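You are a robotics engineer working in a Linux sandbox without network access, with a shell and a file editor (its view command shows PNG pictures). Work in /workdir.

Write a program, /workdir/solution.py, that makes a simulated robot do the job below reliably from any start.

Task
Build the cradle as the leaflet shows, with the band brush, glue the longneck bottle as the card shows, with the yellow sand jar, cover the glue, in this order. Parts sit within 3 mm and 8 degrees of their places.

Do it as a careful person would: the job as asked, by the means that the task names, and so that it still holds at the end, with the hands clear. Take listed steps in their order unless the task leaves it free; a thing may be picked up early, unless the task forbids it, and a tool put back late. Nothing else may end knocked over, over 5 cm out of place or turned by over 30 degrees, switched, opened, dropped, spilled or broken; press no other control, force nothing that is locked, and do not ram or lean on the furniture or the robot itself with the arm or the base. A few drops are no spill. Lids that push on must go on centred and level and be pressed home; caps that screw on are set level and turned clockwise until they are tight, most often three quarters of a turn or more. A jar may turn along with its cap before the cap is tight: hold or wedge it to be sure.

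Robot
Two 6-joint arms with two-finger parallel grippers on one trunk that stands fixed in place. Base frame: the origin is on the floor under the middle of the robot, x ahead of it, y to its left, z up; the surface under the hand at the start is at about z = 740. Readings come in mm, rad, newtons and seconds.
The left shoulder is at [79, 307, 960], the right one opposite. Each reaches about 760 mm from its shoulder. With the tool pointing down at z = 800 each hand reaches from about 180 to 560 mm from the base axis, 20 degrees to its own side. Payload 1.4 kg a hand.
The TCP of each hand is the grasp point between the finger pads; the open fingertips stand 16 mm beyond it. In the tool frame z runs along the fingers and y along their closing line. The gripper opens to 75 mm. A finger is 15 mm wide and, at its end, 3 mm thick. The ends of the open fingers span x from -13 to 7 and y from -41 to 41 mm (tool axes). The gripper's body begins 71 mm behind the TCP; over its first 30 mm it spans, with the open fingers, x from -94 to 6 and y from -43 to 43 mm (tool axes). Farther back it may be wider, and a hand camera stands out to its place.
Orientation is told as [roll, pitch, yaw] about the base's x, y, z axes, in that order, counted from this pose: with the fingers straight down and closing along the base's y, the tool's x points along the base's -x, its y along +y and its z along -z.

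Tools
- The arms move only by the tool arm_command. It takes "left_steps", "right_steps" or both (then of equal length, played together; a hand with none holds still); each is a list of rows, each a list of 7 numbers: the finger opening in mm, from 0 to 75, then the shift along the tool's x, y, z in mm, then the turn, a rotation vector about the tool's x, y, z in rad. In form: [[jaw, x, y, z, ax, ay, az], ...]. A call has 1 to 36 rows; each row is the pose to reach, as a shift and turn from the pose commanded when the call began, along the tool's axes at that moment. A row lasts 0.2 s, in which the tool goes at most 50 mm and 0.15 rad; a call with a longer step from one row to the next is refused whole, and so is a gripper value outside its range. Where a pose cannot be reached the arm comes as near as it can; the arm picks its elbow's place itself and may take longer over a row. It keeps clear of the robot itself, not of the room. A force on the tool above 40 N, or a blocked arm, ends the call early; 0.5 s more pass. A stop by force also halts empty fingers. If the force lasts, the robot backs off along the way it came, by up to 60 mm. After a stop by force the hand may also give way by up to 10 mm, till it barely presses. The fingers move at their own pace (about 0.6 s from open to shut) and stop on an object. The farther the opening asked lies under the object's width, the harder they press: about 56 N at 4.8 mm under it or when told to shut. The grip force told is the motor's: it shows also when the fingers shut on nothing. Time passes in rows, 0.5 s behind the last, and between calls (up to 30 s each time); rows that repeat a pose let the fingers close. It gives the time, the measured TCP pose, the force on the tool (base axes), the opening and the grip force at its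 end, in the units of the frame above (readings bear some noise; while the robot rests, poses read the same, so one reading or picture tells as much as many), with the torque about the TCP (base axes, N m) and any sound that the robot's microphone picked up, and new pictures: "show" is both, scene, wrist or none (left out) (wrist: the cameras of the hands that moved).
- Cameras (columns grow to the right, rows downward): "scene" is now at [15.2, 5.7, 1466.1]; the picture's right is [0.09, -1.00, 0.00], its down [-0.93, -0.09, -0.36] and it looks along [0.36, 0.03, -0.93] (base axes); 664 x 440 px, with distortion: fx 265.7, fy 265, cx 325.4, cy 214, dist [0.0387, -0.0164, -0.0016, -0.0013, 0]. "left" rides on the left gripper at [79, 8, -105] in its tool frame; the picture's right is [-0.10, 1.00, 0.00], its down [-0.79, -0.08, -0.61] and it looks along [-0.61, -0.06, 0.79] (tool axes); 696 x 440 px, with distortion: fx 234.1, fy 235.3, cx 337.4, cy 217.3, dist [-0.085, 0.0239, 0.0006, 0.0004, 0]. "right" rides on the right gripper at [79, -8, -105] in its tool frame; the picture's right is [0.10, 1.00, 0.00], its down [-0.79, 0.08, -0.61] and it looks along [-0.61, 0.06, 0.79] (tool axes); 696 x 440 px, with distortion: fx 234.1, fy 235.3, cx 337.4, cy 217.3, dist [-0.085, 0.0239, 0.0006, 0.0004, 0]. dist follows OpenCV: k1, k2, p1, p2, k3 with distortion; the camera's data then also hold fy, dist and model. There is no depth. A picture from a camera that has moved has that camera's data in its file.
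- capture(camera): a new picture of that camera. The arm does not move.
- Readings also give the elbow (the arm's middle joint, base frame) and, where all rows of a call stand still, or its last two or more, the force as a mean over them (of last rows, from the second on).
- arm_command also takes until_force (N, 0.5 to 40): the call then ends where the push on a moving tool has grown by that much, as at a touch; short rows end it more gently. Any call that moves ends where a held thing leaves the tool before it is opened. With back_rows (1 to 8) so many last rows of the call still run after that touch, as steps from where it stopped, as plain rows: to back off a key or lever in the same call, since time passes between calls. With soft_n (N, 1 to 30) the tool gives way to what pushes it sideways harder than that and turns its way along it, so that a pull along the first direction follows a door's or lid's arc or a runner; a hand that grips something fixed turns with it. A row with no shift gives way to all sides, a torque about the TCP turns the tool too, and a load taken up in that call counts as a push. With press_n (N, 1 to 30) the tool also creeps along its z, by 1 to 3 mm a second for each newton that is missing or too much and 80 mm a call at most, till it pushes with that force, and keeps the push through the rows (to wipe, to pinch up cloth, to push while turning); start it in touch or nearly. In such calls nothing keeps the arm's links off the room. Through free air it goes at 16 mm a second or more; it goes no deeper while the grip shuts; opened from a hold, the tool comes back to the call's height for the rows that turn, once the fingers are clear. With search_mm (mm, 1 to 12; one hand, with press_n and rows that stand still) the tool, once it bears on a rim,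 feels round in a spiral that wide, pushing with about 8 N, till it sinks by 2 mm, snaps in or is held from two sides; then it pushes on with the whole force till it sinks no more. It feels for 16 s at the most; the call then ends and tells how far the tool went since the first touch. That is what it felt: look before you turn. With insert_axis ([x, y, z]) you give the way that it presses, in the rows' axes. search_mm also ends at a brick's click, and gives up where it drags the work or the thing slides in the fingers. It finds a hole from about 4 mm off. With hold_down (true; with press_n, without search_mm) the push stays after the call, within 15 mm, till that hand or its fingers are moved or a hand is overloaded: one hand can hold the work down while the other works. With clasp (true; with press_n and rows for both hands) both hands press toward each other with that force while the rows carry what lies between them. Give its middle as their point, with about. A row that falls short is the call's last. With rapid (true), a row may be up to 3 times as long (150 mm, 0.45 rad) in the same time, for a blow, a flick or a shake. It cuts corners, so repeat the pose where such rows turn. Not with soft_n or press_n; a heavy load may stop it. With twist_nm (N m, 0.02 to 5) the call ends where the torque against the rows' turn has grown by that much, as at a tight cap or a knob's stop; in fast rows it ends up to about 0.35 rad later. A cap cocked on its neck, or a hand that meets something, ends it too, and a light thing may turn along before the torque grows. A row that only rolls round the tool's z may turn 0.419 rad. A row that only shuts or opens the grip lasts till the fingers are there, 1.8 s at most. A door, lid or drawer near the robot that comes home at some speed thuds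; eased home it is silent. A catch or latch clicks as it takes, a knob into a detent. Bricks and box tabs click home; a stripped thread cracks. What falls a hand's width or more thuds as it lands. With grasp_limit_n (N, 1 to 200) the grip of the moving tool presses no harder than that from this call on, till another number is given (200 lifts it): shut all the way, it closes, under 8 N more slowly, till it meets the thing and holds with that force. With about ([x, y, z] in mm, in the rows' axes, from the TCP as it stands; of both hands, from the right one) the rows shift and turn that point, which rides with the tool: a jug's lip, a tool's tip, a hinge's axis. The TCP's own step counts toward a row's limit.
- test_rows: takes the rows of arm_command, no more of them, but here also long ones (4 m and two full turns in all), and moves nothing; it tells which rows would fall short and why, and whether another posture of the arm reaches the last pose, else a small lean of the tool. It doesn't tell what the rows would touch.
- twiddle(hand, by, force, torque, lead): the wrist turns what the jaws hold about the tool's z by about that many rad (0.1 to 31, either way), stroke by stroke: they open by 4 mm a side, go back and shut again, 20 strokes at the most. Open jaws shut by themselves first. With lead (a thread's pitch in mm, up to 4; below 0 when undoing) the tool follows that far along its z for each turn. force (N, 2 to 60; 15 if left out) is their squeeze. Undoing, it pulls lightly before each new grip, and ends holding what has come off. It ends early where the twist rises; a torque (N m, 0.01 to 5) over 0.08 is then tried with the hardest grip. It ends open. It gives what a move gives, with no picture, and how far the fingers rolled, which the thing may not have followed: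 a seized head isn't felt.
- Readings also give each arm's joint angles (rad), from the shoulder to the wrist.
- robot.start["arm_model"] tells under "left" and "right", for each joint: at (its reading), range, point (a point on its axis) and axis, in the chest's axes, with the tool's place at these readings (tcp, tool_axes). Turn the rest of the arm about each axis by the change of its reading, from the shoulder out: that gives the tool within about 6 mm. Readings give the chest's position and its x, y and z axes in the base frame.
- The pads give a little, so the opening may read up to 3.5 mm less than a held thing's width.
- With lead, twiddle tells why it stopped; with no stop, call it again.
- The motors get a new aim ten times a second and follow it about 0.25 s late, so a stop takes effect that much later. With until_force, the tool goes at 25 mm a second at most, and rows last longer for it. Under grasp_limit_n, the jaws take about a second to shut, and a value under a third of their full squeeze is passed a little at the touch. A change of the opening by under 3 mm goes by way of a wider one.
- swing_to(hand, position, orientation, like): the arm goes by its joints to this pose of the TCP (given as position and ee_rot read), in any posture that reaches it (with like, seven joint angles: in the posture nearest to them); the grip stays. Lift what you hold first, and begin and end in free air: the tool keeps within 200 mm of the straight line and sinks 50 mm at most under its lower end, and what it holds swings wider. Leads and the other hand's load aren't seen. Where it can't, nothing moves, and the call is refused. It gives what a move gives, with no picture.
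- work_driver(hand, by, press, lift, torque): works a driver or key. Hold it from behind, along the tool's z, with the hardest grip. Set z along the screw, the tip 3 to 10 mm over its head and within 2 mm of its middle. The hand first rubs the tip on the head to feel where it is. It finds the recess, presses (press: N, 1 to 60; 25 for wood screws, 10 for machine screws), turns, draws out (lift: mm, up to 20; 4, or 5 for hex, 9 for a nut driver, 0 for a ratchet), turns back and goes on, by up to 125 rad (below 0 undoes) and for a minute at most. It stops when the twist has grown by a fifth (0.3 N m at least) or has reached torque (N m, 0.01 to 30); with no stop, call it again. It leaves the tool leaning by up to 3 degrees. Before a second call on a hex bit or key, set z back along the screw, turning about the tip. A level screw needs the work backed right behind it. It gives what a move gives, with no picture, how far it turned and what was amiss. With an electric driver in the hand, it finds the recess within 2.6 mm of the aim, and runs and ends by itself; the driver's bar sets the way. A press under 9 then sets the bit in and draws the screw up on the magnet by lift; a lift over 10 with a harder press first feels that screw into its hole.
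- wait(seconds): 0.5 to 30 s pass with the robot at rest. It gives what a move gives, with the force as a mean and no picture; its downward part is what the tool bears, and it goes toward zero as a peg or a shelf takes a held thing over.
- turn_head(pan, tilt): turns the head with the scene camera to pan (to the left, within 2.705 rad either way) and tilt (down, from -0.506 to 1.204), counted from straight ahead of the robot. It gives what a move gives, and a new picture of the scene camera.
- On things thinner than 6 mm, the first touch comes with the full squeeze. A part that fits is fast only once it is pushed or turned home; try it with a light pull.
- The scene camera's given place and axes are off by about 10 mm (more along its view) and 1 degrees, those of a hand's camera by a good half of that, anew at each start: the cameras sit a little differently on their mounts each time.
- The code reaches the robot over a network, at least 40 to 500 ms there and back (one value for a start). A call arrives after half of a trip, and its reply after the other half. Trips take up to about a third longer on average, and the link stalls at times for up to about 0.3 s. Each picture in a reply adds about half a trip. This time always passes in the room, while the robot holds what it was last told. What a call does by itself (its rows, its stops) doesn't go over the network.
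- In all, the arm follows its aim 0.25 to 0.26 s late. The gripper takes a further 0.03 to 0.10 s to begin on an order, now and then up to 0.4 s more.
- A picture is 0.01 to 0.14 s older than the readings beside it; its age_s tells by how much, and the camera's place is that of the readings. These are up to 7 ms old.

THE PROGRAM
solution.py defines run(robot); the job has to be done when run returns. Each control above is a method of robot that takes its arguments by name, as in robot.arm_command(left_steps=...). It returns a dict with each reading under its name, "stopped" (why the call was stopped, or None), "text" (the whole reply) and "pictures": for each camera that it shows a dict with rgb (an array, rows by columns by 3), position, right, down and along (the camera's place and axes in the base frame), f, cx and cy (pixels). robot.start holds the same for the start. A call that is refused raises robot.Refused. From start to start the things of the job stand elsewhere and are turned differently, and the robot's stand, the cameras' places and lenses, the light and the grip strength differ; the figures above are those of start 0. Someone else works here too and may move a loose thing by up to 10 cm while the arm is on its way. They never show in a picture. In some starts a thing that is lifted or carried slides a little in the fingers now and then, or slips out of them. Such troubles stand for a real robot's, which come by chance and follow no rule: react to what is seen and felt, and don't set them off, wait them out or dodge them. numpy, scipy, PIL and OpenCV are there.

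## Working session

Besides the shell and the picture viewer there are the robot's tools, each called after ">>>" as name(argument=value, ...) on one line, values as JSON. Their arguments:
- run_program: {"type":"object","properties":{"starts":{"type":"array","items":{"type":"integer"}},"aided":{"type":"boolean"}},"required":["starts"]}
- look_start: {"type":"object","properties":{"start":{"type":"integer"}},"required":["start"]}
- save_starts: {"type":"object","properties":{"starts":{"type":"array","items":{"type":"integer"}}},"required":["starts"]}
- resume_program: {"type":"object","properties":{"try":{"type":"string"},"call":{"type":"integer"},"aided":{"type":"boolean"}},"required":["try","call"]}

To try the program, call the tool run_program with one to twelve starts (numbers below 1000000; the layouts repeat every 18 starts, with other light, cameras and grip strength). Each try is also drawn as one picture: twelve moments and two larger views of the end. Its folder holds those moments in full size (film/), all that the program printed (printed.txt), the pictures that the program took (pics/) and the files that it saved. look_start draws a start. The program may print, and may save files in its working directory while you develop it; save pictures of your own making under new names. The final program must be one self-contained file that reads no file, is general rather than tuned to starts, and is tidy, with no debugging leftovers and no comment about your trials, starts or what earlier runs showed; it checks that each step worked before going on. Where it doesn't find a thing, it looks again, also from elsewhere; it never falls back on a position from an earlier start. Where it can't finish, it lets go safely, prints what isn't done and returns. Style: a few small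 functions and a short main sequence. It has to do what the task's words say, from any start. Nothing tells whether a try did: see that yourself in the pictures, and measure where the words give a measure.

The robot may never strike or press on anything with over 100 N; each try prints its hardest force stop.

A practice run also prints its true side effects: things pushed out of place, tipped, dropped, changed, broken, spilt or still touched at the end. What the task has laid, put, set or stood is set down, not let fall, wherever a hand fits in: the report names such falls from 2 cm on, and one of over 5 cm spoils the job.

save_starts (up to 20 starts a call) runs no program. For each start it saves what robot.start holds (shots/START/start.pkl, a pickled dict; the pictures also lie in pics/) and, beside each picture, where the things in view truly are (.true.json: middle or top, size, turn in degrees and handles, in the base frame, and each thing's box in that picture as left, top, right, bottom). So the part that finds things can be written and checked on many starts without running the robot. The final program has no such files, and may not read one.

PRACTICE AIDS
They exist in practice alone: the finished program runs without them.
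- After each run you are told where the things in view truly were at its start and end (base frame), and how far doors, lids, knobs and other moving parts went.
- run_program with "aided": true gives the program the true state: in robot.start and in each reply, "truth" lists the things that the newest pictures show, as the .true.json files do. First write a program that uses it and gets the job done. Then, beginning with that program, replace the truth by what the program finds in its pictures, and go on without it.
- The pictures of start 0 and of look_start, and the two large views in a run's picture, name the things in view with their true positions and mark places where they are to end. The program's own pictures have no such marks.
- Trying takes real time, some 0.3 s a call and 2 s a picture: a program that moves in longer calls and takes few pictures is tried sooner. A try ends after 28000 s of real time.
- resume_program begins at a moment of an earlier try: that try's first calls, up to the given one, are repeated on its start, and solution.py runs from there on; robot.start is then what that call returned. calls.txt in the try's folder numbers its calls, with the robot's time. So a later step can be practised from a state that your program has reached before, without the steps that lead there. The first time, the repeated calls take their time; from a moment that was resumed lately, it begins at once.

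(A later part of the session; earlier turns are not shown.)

View /workdir/tmp/v.png

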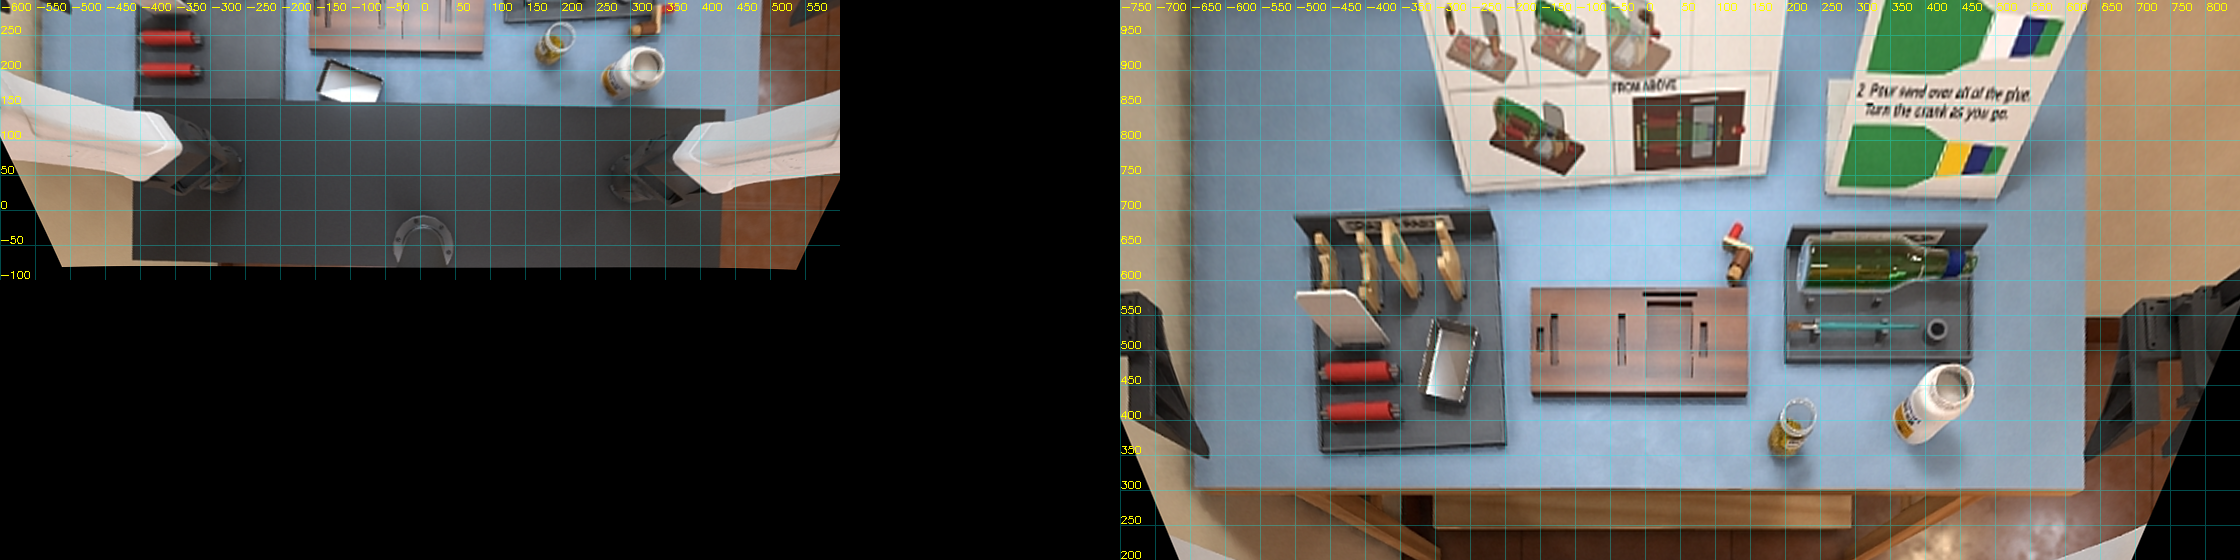

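```bash
cd /workdir && ls -la . src dev tmp runs && cat src/a_geometry.py
```

```text
.:
total 48
drwxr-xr-x  9 agent agent 4096 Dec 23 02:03 .
drwxr-xr-x 22 root  root  4096 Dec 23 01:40 ..
drwxr-xr-x  2 agent agent 4096 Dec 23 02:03 dev
drwxr-xr-x  2 agent agent 4096 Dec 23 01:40 pics
drwxr-xr-x 15 agent agent 4096 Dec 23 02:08 runs
drwxr-xr-x 20 agent agent 4096 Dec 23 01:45 shots
-rw-r--r--  1 agent agent 4840 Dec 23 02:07 solution.py
drwxr-xr-x  2 agent agent 4096 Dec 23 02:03 src
drwxr-xr-x  3 agent agent 4096 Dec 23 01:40 start0
drwxr-xr-x  2 agent agent 4096 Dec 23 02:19 tmp

dev:
total 28
drwxr-xr-x 2 agent agent 4096 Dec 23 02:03 .
drwxr-xr-x 9 agent agent 4096 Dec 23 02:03 ..
-rw-r--r-- 1 agent agent 4844 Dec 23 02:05 calib.py
-rw-r--r-- 1 agent agent 1071 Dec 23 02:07 e1.py
-rw-r--r-- 1 agent agent 3769 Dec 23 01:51 lib0.py
-rw-r--r-- 1 agent agent 3736 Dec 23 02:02 view.py

runs:
total 60
drwxr-xr-x 15 agent agent 4096 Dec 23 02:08 .
drwxr-xr-x  9 agent agent 4096 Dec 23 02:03 ..
drwxr-xr-x  3 agent agent 4096 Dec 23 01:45 002_start1
drwxr-xr-x  4 agent agent 4096 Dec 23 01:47 003_start1
drwxr-xr-x  4 agent agent 4096 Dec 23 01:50 004_start1
drwxr-xr-x  4 agent agent 4096 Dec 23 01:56 005_start1
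drwxr-xr-x  4 agent agent 4096 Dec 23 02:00 006_start1
drwxr-xr-x  4 agent agent 4096 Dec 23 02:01 006_start19
drwxr-xr-x  4 agent agent 4096 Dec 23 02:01 006_start37
drwxr-xr-x  4 agent agent 4096 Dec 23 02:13 007_start2
drwxr-xr-x  4 agent agent 4096 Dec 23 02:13 007_start22
drwxr-xr-x  4 agent agent 4096 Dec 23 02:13 007_start27
drwxr-xr-x  4 agent agent 4096 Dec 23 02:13 007_start3
drwxr-xr-x  4 agent agent 4096 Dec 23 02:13 007_start35
drwxr-xr-x  4 agent agent 4096 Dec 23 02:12 007_start43

src:
total 28
drwxr-xr-x 2 agent agent  4096 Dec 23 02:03 .
drwxr-xr-x 9 agent agent  4096 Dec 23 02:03 ..
-rw-r--r-- 1 agent agent  4491 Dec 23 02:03 a_geometry.py
-rw-r--r-- 1 agent agent 11791 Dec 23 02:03 c_vision.py

tmp:
total 11676
drwxr-xr-x 2 agent agent    4096 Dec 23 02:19 .
drwxr-xr-x 9 agent agent    4096 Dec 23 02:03 ..
-rw-r--r-- 1 agent agent  361104 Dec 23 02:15 arm.pkl
-rw-r--r-- 1 agent agent     695 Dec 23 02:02 b1.py
-rw-r--r-- 1 agent agent     776 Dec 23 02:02 b2.py
-rw-r--r-- 1 agent agent     789 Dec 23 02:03 c1.py
-rw-r--r-- 1 agent agent    2506 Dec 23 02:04 c2.py
-rw-r--r-- 1 agent agent    1646 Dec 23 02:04 c3.py
-rw-r--r-- 1 agent agent     830 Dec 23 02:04 c4.py
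-rw-r--r-- 1 agent agent    1331 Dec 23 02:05 c5.py
-rw-r--r-- 1 agent agent    4740 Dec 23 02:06 c6.py
-rw-r--r-- 1 agent agent    1143 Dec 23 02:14 c7.py
-rw-r--r-- 1 agent agent    2574 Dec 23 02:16 c8.py
-rw-r--r-- 1 agent agent    1578 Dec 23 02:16 c9.py
-rw-r--r-- 1 agent agent  399792 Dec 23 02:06 camposes.pkl
-rw-r--r-- 1 agent agent     858 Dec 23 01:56 f1.py
-rw-r--r-- 1 agent agent    1753 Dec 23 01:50 k1.py
-rw-r--r-- 1 agent agent 3184407 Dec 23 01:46 m0.png
-rw-r--r-- 1 agent agent 3269743 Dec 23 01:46 m1.png
-rw-r--r-- 1 agent agent 3356314 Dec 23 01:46 m2.png
-rw-r--r-- 1 agent agent    1027 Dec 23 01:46 mont.py
-rw-r--r-- 1 agent agent     278 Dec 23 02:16 mount_22_left.pkl
-rw-r--r-- 1 agent agent     278 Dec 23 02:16 mount_22_right.pkl
-rw-r--r-- 1 agent agent     278 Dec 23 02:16 mount_27_left.pkl
-rw-r--r-- 1 agent agent     278 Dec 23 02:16 mount_27_right.pkl
-rw-r--r-- 1 agent agent     278 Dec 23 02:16 mount_2_left.pkl
-rw-r--r-- 1 agent agent     278 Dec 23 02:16 mount_2_right.pkl
-rw-r--r-- 1 agent agent     278 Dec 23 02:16 mount_35_left.pkl
-rw-r--r-- 1 agent agent     278 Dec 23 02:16 mount_35_right.pkl
-rw-r--r-- 1 agent agent     278 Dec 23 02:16 mount_3_left.pkl
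-rw-r--r-- 1 agent agent     278 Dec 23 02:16 mount_3_right.pkl
-rw-r--r-- 1 agent agent     278 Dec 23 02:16 mount_43_left.pkl
-rw-r--r-- 1 agent agent     278 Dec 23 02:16 mount_43_right.pkl
-rw-r--r-- 1 agent agent    1177 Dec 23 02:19 p1.py
-rw-r--r-- 1 agent agent   11259 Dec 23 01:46 table.txt
-rw-r--r-- 1 agent agent    2742 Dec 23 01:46 true0.json
-rw-r--r-- 1 agent agent    2548 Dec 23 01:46 true1.json
-rw-r--r-- 1 agent agent    2748 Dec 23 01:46 true10.json
-rw-r--r-- 1 agent agent    2751 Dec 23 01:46 true11.json
-rw-r--r-- 1 agent agent    2749 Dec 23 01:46 true12.json
-rw-r--r-- 1 agent agent    2751 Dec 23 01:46 true13.json
-rw-r--r-- 1 agent agent    2749 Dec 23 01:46 true14.json
-rw-r--r-- 1 agent agent    2564 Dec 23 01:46 true15.json
-rw-r--r-- 1 agent agent    2740 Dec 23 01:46 true16.json
-rw-r--r-- 1 agent agent    2749 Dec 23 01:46 true17.json
-rw-r--r-- 1 agent agent    2742 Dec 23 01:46 true2.json
-rw-r--r-- 1 agent agent    2743 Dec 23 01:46 true3.json
-rw-r--r-- 1 agent agent    2747 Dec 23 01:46 true4.json
-rw-r--r-- 1 agent agent    2747 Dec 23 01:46 true5.json
-rw-r--r-- 1 agent agent    2742 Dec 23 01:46 true6.json
-rw-r--r-- 1 agent agent    2691 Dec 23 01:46 true7.json
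-rw-r--r-- 1 agent agent    2749 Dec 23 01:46 true8.json
-rw-r--r-- 1 agent agent    2748 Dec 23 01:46 true9.json
-rw-r--r-- 1 agent agent 1161672 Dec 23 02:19 v.png
"""Builds the bottle cradle, glues the next band of the bottle and covers the glue with sand.

Every thing has a small solid model.  The models' edges are fitted to the pictures, and one Kalman
filter keeps the places of all things together with the errors of the arms and of the cameras.
Lengths are in mm; poses are 4 x 4 matrices in the base frame.
"""
import itertools

import cv2
import numpy as np
from scipy.spatial.transform import Rotation

cv2.setNumThreads(1)
TABLE = 740.0
DEG = np.pi / 180
RANDOM = np.random.default_rng(0)


class Trouble(Exception):
    """A step did not work."""


# ---------------------------------------------------------------- poses

def shift(x=0.0, y=0.0, z=0.0):
    return np.array([[1, 0, 0, x], [0, 1, 0, y], [0, 0, 1, z], [0, 0, 0, 1.0]])


def turn(axis, angle):
    pose, i, j = np.eye(4), (axis + 1) % 3, (axis + 2) % 3
    pose[i, i] = pose[j, j] = np.cos(angle)
    pose[j, i] = np.sin(angle)
    pose[i, j] = -pose[j, i]
    return pose


def rx(degrees):
    return turn(0, degrees * DEG)


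def ry(degrees):
    return turn(1, degrees * DEG)


def rz(degrees):
    return turn(2, degrees * DEG)


inv, norm = np.linalg.inv, np.linalg.norm


def from_step(step):
    """The pose for a shift and a rotation vector."""
    pose = shift(*step[:3])
    pose[:3, :3] = cv2.Rodrigues(np.array(step[3:], float))[0]
    return pose


def to_step(pose):
    return np.r_[pose[:3, 3], Rotation.from_matrix(pose[:3, :3]).as_rotvec()]


def apply(pose, points):
    return np.asarray(points) @ pose[:3, :3].T + pose[:3, 3]


def unit(vectors):
    return vectors / (norm(vectors, axis=-1, keepdims=True) + 1e-12)


def heading(vector):
    return np.arctan2(vector[1], vector[0]) / DEG


def wrapped(degrees):
    return (degrees + 180) % 360 - 180


# ---------------------------------------------------------------- solids

class Solid:
    """Edges (two ends and the normals of both faces), which of them are sharp, and triangles that hide things."""

    def __init__(self, edges=(), sharp=(), triangles=()):
        self.edges = np.reshape(edges, (-1, 4, 3))
        self.sharp = np.array(sharp, bool)
        self.triangles = np.reshape(triangles, (-1, 3, 3))

    def __add__(self, other):
        return Solid(np.r_[self.edges, other.edges], np.r_[self.sharp, other.sharp],
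                     np.r_[self.triangles, other.triangles])

    def unmarked(self):
        return Solid(triangles=self.triangles)

    def see_through(self):
        return Solid(self.edges, self.sharp)


def loft(rings, crease=50, stride=1):
    """The solid through rings of corners that run anticlockwise about the way from ring to ring."""
    rings = np.array(rings, float)
    after = np.roll(rings, -1, 1)
    sides = unit(np.cross(after[1:] - rings[:-1], rings[1:] - after[:-1]))
    caps = unit(np.cross(rings, after).sum(1, keepdims=True)) * np.ones_like(rings)
    faces = np.r_[-caps[:1], sides, caps[-1:]]
    edges = np.r_[np.stack([rings, after, faces[:-1], faces[1:]], 2).reshape(-1, 4, 3),
                  np.stack([rings[:-1], rings[1:], sides, np.roll(sides, 1, 1)], 2).reshape(-1, 4, 3)]
    few = rings[:, ::stride]
    few = np.r_[few[:1, :1] * np.ones_like(few[:1]), few, few[-1:, :1] * np.ones_like(few[:1])]
    after = np.roll(few, -1, 1)
    triangles = np.r_[np.stack([few[:-1], after[:-1], after[1:]], 2)[1:], np.stack([few[:-1], after[1:], few[1:]], 2)[:-1]]
    return Solid(edges, (edges[:, 2] * edges[:, 3]).sum(1) < np.cos(crease * DEG), triangles)


def lathe(profile, pose=np.eye(4), crease=50):
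    """A turned solid from (height, radius) pairs."""
    angle = np.arange(36) * 10 * DEG
    rings = [np.c_[r * np.cos(angle), r * np.sin(angle), np.full(36, z)] for z, r in profile]
    return loft(apply(pose, rings), crease, stride=3)


def oblong(x0, x1, y0, y1, z):
    return [(x0, y0, z), (x1, y0, z), (x1, y1, z), (x0, y1, z)]


def block(x0, x1, y0, y1, z0, z1):
    return loft([oblong(x0, x1, y0, y1, z) for z in (z0, z1)])


def plate(half, thickness):
    """An upright plate across x from one half of its outline: (y, z) pairs from the foot to the top."""
    outline = [(0, 0)] + list(half) + [(-y, z) for y, z in half[::-1]]
    return loft([[(x, y, z) for y, z in outline] for x in (-thickness / 2, thickness / 2)])


def mark(corners):
    """A closed line on a face that looks up."""
    up = (0, 0, 1)
    return Solid([(a, b, up, up) for a, b in zip(corners, np.roll(corners, -1, 0))], [True] * len(corners))
```

```bash
cd /workdir && cat src/c_vision.py && cat dev/lib0.py
```

```text
# ---------------------------------------------------------------- what is known of the room

def spread(xy, z, tilt, yaw):
    """Standard deviations of a pose, from mm and degrees."""
    return np.array([xy, xy, z, tilt * DEG, tilt * DEG, yaw * DEG])


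class Room:
    """All frames, with the covariance of their errors."""

    def __init__(self):
        self.frames = []
        self.covariance = np.zeros((0, 0))

    def join(self, frame):
        self.frames.append(frame)
        self.covariance = np.pad(self.covariance, (0, 6))
        return slice(len(self.covariance) - 6, len(self.covariance))

    def state(self):
        return [frame.local for frame in self.frames], self.covariance.copy()

    def restore(self, state, change=None):
        """Returns to a state, corrected by a change of all errors."""
        self.covariance = state[1].copy()
        for frame, local in zip(self.frames, state[0]):
            frame.local = local
            if change is not None and change[frame.rows].any():
                frame.correct(change[frame.rows])


class Frame:
    """A thing or a camera, placed on its parent (on the floor without one)."""

    def __init__(self, room, name, solid=Solid(), parent=None, local=None):
        self.room, self.name, self.solid, self.parent, self.local = room, name, solid, parent, local
        self.rows = room.join(self)

    @property
    def pose(self):
        return self.parent.pose @ self.local if self.parent else self.local

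    @property
    def place(self):
        return self.pose[:3, 3]

    def correct(self, change):
        self.local = self.local @ from_step(change)

    def own_twists(self):
        pose = self.pose
        axes = pose[:3, :3]
        return np.block([[axes, np.cross(pose[:3, 3], axes.T).T], [np.zeros((3, 3)), axes]])

    def twists(self):
        """How each error in the room moves this frame."""
        twists = self.parent.twists() if self.parent else np.zeros((6, len(self.room.covariance)))
        twists[:, self.rows] += self.own_twists()
        return twists

    def doubt(self, deviations):
        self.room.covariance[self.rows, self.rows] += np.diag(np.square(deviations))

    def assume(self, parent, local, deviations):
        """Forgets what was known of this frame."""
        self.parent, self.local = parent, local
        self.room.covariance[self.rows] = self.room.covariance[:, self.rows] = 0
        self.doubt(deviations)

    def attach(self, parent):
        """From now on the frame moves with another parent."""
        mix = np.eye(len(self.room.covariance))
        mix[self.rows] = inv(self.own_twists()) @ (self.twists() - (parent.twists() if parent else 0))
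        self.room.covariance = mix @ self.room.covariance @ mix.T
        self.parent, self.local = parent, inv(parent.pose) @ self.pose if parent else self.pose


# ---------------------------------------------------------------- pictures

def sample(image, spots):
    spots = np.float32(spots)
    return cv2.remap(image, spots[..., 0], spots[..., 1], cv2.INTER_LINEAR, borderMode=cv2.BORDER_REPLICATE)


def hidden(points, triangles):
    """Which points lie behind the triangles, all in a camera's axes."""
    a, b, c = triangles.transpose(1, 0, 2)
    normals = np.cross(b - a, c - a)
    offsets = (normals * a).sum(1)
    front = offsets < -1e-6
    rays = np.float32(points - 1.5 * unit(points))
    behind = rays @ np.float32(normals[front].T) < offsets[front]
    for start, end in ((a, b), (b, c), (c, a)):
        behind &= rays @ np.float32(np.cross(start[front], end[front]).T) <= 0
    return behind.any(1)


class Picture:
    """A picture, to which the solids of things are fitted."""

    def __init__(self, camera, data):
        self.camera, self.room, self.rgb = camera, camera.room, data["rgb"]
        self.focus = np.array([data["f"], data.get("fy", data["f"])])
        self.centre = np.array([data["cx"], data["cy"]])
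        self.lens = np.array(data.get("dist", np.zeros(5)), float)
        self.size = np.array(self.rgb.shape[1::-1])
        tone = cv2.GaussianBlur(np.float32(self.rgb), (0, 0), 0.7)
        level = cv2.GaussianBlur(tone.mean(2), (0, 0), 5)[..., None] + 40
        self.slopes = [cv2.Sobel(tone, -1, dx, 1 - dx, scale=1 / 8) / level for dx in (1, 0)]
        self.maps = {}

    def project(self, points):
        """Pixels of points in the camera's axes."""
        depth = np.maximum(points[..., 2], 0.4 * norm(points, axis=-1))
        x, y = points[..., 0] / depth, points[..., 1] / depth
        k1, k2, p1, p2, _ = self.lens
        r2 = x * x + y * y
        gain = 1 + k1 * r2 + k2 * r2 * r2 + 2 * (p1 * y + p2 * x)
        return np.stack([x * gain + p2 * r2, y * gain + p1 * r2], -1) * self.focus + self.centre

    def pixels(self, points):
        return self.project(apply(inv(self.camera.pose), points))

    def shows(self, pixels):
        return ((pixels > 3) & (pixels < self.size - 4)).all(-1)

    def outline(self, thing, triangles, count=220):
        """Points on the visible edges of a thing and the edges' directions, in its own axes."""
        seen = inv(self.camera.pose) @ thing.pose
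        edges = thing.solid.edges
        facing = (edges[:, 2:] * unit(inv(seen)[:3, 3] - edges[:, :2].mean(1))[:, None]).sum(2)
        edges = edges[(facing.max(1) > 0) & ((facing.min(1) <= 0) | thing.solid.sharp & (facing.min(1) > 0.15))]
        lengths = norm(np.diff(self.project(apply(seen, edges[:, :2])), axis=1)[:, 0], axis=1) + 1e-9
        marks = np.arange(0.5, lengths.sum(), max(2.0, lengths.sum() / count))
        which = np.searchsorted(lengths.cumsum(), marks)
        along = edges[which, 1] - edges[which, 0]
        points = edges[which, 1] - along * ((lengths.cumsum()[which] - marks) / lengths[which])[:, None]
        keep = self.shows(self.project(apply(seen, points)))
        keep[keep] = ~hidden(apply(seen, points[keep]), triangles)
        return points[keep], unit(along[keep])

    def outlines(self, things):
        view = inv(self.camera.pose)
        triangles = np.concatenate([apply(view @ frame.pose, frame.solid.triangles)
                                    for frame in self.room.frames if frame.local is not None])
        return [(thing, *self.outline(thing, triangles, 600 // len(things) + 60)) for thing in things]

    def linearise(self, outlines):
        """The outlines' pixels and normals, and how each error in the room moves the pixels."""
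        parts, own = [], self.camera.twists()
        for thing, points, directions in outlines:
            pose = thing.pose
            points = apply(pose, points)
            pixels = self.pixels(points)
            slope = (self.pixels(points[:, None] + 0.01 * np.eye(3)) - pixels[:, None]).transpose(0, 2, 1) * 100
            tangents = unit(np.einsum("nij,nj->ni", slope, directions @ pose[:3, :3].T))
            moves = np.concatenate([slope, np.cross(points[:, None], slope)], 2) @ (thing.twists() - own)
            parts.append((pixels, tangents[:, ::-1] * [1, -1], moves))
        return [np.concatenate(part) for part in zip(*parts)]

    def edge_score(self, pixels, normals, blur):
        """How near the pixels lie to edges with these normals, as a mean over the last axis of points."""
        if not self.maps:
            gx, gy = self.slopes
            xx, xy, yy = (np.einsum("ijk,ijk->ij", a, b) for a, b in ((gx, gx), (gx, gy), (gy, gy)))
            power = xx + yy + 0.02 ** 2
            self.maps[0] = [np.maximum(((xx - yy) * np.cos(a) + 2 * xy * np.sin(a)) / power - 0.5, 0) * 2
                            for a in np.float32(np.arange(8) * np.pi / 4)]
        if blur not in self.maps:
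            wide = np.ones((int(blur) // 2 * 2 + 1,) * 2)
            self.maps[blur] = np.array([cv2.GaussianBlur(cv2.dilate(cv2.blur(m, (3, 3)), wide), (0, 0), 0.6 * blur)
                                        for m in self.maps[0]])
        way = np.int32(np.round(np.arctan2(normals[..., 1], normals[..., 0]) * 8 / np.pi)) % 8
        spots = np.int32(np.clip(pixels + 0.5, 0, self.size - 1))
        return self.maps[blur][way, spots[..., 1], spots[..., 0]].mean(-1)

    def search(self, outlines):
        """The likely change of the errors that lays the outlines best on edges, by annealed sampling."""
        pixels, normals, moves = (part[::len(part) // 150 + 1] for part in self.linearise(outlines))
        values, vectors = np.linalg.eigh(self.room.covariance)
        root = vectors * np.sqrt(np.maximum(values, 0))
        modes, sizes, mix = np.linalg.svd(moves.reshape(-1, len(root)) @ root, full_matrices=False)
        reach = sizes / np.sqrt(len(pixels))
        n = int((reach > 0.7).sum())
        if n == 0:
            return np.zeros(len(root))
        modes, tries = np.float32(modes[:, :n] * sizes[:n]).T, RANDOM.normal(size=(3000, n)) * 1.2
        for blur in [b for b in (8, 8, 4, 4, 4, 2, 2, 2, 1, 1) if b <= max(2, reach[0])]:
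            spots = np.float32(pixels) + (np.float32(tries) @ modes).reshape(len(tries), -1, 2)
            scores = self.edge_score(spots, normals, blur) - 0.003 * (tries ** 2).sum(1)
            best = tries[np.argsort(-scores)[:30]]
            jitter = RANDOM.normal(size=(720, n)) * np.minimum(0.5, 0.6 * blur / reach[:n]) * RANDOM.random((720, 1))
            tries = np.r_[best, np.repeat(best, 24, 0) + jitter]
        return root @ mix[:n].T @ tries[0]

    def nearest_edges(self, pixels, normals, reach):
        """How far along each normal the most likely edge lies, and how clear it is (0 to 1)."""
        steps = np.arange(-2 * reach - 1, 2 * reach + 1.1, 0.5)
        gx, gy = (sample(s, pixels[:, None] + steps[:, None] * normals[:, None]) for s in self.slopes)
        nx, ny = normals.T[:, :, None, None]
        across, along = norm(gx * nx + gy * ny, axis=2), norm(gx * ny - gy * nx, axis=2)
        low, mid, high = across[:, :-2], across[:, 1:-1], across[:, 2:]
        clear = mid ** 2 / (mid ** 2 + 0.025 ** 2) * ((mid >= low) & (mid > high) & (mid > 1.8 * along[:, 1:-1]))
        pick = np.arange(len(pixels)), np.argmax(clear * np.exp(-0.5 * (steps[1:-1] / reach) ** 2), 1)
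        peak = np.maximum(across - 0.6 * mid[pick][:, None], 0) * (abs(steps - steps[1:-1][pick[1], None]) < 1.1)
        return (peak @ steps) / (peak.sum(1) + 1e-9), clear[pick]

    def fit(self, *things, need=0.45):
        """Corrects the room so that the things' edges meet the picture's, if the needed share of them does.

        Returns that share, or 0 with nothing changed.
        """
        before, outlines = self.room.state(), self.outlines(things)
        if sum(len(points) for _, points, _ in outlines) < 15:
            return 0.0
        change, covariance = self.search(outlines), before[1]
        for round_, reach in enumerate((3, 2, 1.5, 1.5, 1, 1)):
            self.room.restore(before, change)
            outlines = self.outlines(things) if round_ in (0, 3) else outlines
            pixels, normals, moves = self.linearise(outlines)
            if len(pixels) < 15:
                self.room.restore(before)
                return 0.0
            gaps, clear = self.nearest_edges(pixels, normals, reach)
            rows = np.einsum("ni,nij->nj", normals, moves)
            weighted = rows.T * clear / (1 + (gaps / (0.6 * reach)) ** 2) ** 2 / EDGE_NOISE ** 2
            after = covariance @ inv(np.eye(len(change)) + weighted @ rows @ covariance)
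            change = after @ (weighted @ (gaps + rows @ change))
        share = np.mean((clear > 0.3) & (abs(gaps) < 1))
        self.last = pixels, gaps, clear, share  # DEBUG
        if share < need:
            self.room.restore(before)
            return 0.0
        self.room.restore((before[0], (after + after.T) / 2), change)
        return share


EDGE_NOISE = 1.0
import numpy as np, pickle, time, os, sys
from scipy.spatial.transform import Rotation as Rot
R0=np.diag([-1.,1,-1])
def T_(R,p):
    T=np.eye(4); T[:3,:3]=R; T[:3,3]=p; return T
def pose(p,r=0,pi=0,y=0):
    return T_(Rot.from_euler('xyz',np.radians([r,pi,y])).as_matrix()@R0,p)
def read(r,h):
    return T_(Rot.from_euler('xyz',r[h+'_ee_rot']).as_matrix()@R0,r[h+'_position'])
LOG=[]
class Arm:
    def __init__(s,robot,h):
        s.robot=robot; s.h=h; s.cmd=read(robot.start,h); s.jaw=75.; s.last=robot.start
    def rows(s,poses,jaw=None,**k):
        if jaw is not None: s.jaw=jaw
        inv=np.linalg.inv(s.cmd); rows=[]
        for P in poses:
            D=inv@P; rows.append([float(s.jaw),*map(float,D[:3,3]),*map(float,Rot.from_matrix(D[:3,:3]).as_rotvec())])
        r=s.robot.arm_command(**{s.h+'_steps':rows},**k)
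        s.cmd=poses[-1].copy(); s.last=r
        r['cmd']=s.cmd.copy(); r['hand']=s.h
        LOG.append(r)
        if r['stopped']: print('STOP',r['stopped'])
        return r
    def go(s,P,jaw=None,v=35,w=.13,hold=0,**k):
        D=np.linalg.inv(s.cmd)@P; rv=Rot.from_matrix(D[:3,:3]).as_rotvec()
        n=int(max(1,np.ceil(max(np.linalg.norm(D[:3,3])/v,np.linalg.norm(rv)/w))))
        ps=[s.cmd@T_(Rot.from_rotvec(rv*t).as_matrix(),D[:3,3]*t) for t in np.arange(1,n+1)/n]+[P]*hold
        while len(ps)>36:
            s.rows(ps[:36],jaw); ps=ps[36:]
        return s.rows(ps,jaw,**k)
    def snap(s,tag=''):
        r=s.robot.capture(camera=s.h); r['tag']=tag; r['cmd']=s.cmd.copy(); r['hand']=s.h; r['prev']={k:v for k,v in s.last.items() if k not in('pictures','prev')}; LOG.append(r); return r
def save():
    pickle.dump(LOG,open('log.pkl','wb'))
def rx(a): c,s=np.cos(a),np.sin(a); return np.array([[1,0,0,0],[0,c,-s,0],[0,s,c,0],[0,0,0,1.]])
def ry(a): c,s=np.cos(a),np.sin(a); return np.array([[c,0,s,0],[0,1,0,0],[-s,0,c,0],[0,0,0,1.]])
def rz(a): c,s=np.cos(a),np.sin(a); return np.array([[c,-s,0,0],[s,c,0,0],[0,0,1,0],[0,0,0,1.]])
def tr(x=0,y=0,z=0): T=np.eye(4); T[:3,3]=x,y,z; return T
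SIDE={'left':1,'right':-1}
LINK=[(0,0,0),(20,0,0),(0,0,264),(245,0,60),(0,0,-74),(0,0,0)]
AX=[2,1,1,1,0,2]
TOOL=T_(R0,[-44,0,-166.3])
LO=np.array([-2.5,-1.536,-1.536,-3.107,-1.536,-2.059]); HI=np.array([2.5,2.059,1.483,-.035,1.536,2.059])
def joints(r,h):
    q=r[h+'_joint angles']; s=SIDE[h]
    return np.array([-s*q[0],q[1],q[3]-np.pi/2,q[4]-np.pi/2,s*(q[5]-np.pi/2),s*q[6]])
def chain(h,a):
    T=tr(60,300*SIDE[h],960); out=[]
    for j in range(6):
        T=T@tr(*LINK[j])@(rx,ry,rz)[AX[j]](a[j]); out.append(T)
    return out+[T@TOOL]
def fk(h,a): return chain(h,a)[-1]
def jac(h,a):
    F=chain(h,a); p=F[-1][:3,3]
    return np.array([np.r_[np.cross(F[j][:3,AX[j]],p-F[j][:3,3]),F[j][:3,AX[j]]] for j in range(6)]).T
def ik(h,T,margin=0.0):
    W=tr(-60,-300*SIDE[h],-960)@T@np.linalg.inv(TOOL)
    a1=np.arctan2(W[1,3],W[0,3]); W=rz(-a1)@W
    a5=-np.arcsin(np.clip(W[1,2],-1,1)); ph=np.arctan2(W[0,2],W[2,2]); a6=np.arctan2(W[1,0],W[1,1])
    x=W[0,3]-20+74*np.sin(ph); z=W[2,3]+74*np.cos(ph); l=np.hypot(245,60)
    c=(x*x+z*z-264**2-l*l)/(2*264*l)
    if abs(c)>1: return None
    e=np.arccos(c); a2=np.arctan2(x,z)-np.arctan2(l*np.sin(e),264+l*c); a3=e-np.arctan2(245,60)
    a=np.array([a1,a2,a3,ph-a2-a3,a5,a6])
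    return a if (a>LO+margin).all() and (a<HI-margin).all() else None
def goj(A,a,**k):
    a0=ik(A.h,A.cmd,-1); 
    n=1
    while True:
        ps=[fk(A.h,a0+(a-a0)*t) for t in np.arange(n+1)/n]
        if all(np.linalg.norm(p[:3,3]-q[:3,3])<40 and Rot.from_matrix(p[:3,:3].T@q[:3,:3]).magnitude()<.14 for p,q in zip(ps,ps[1:])): break
        n+=1
    return A.rows(ps[1:],**k)
def gop(A,P,**k):
    a=ik(A.h,P,.02)
    if a is None: print('unreachable',P[:3,3]); return None
    return goj(A,a,**k)
```

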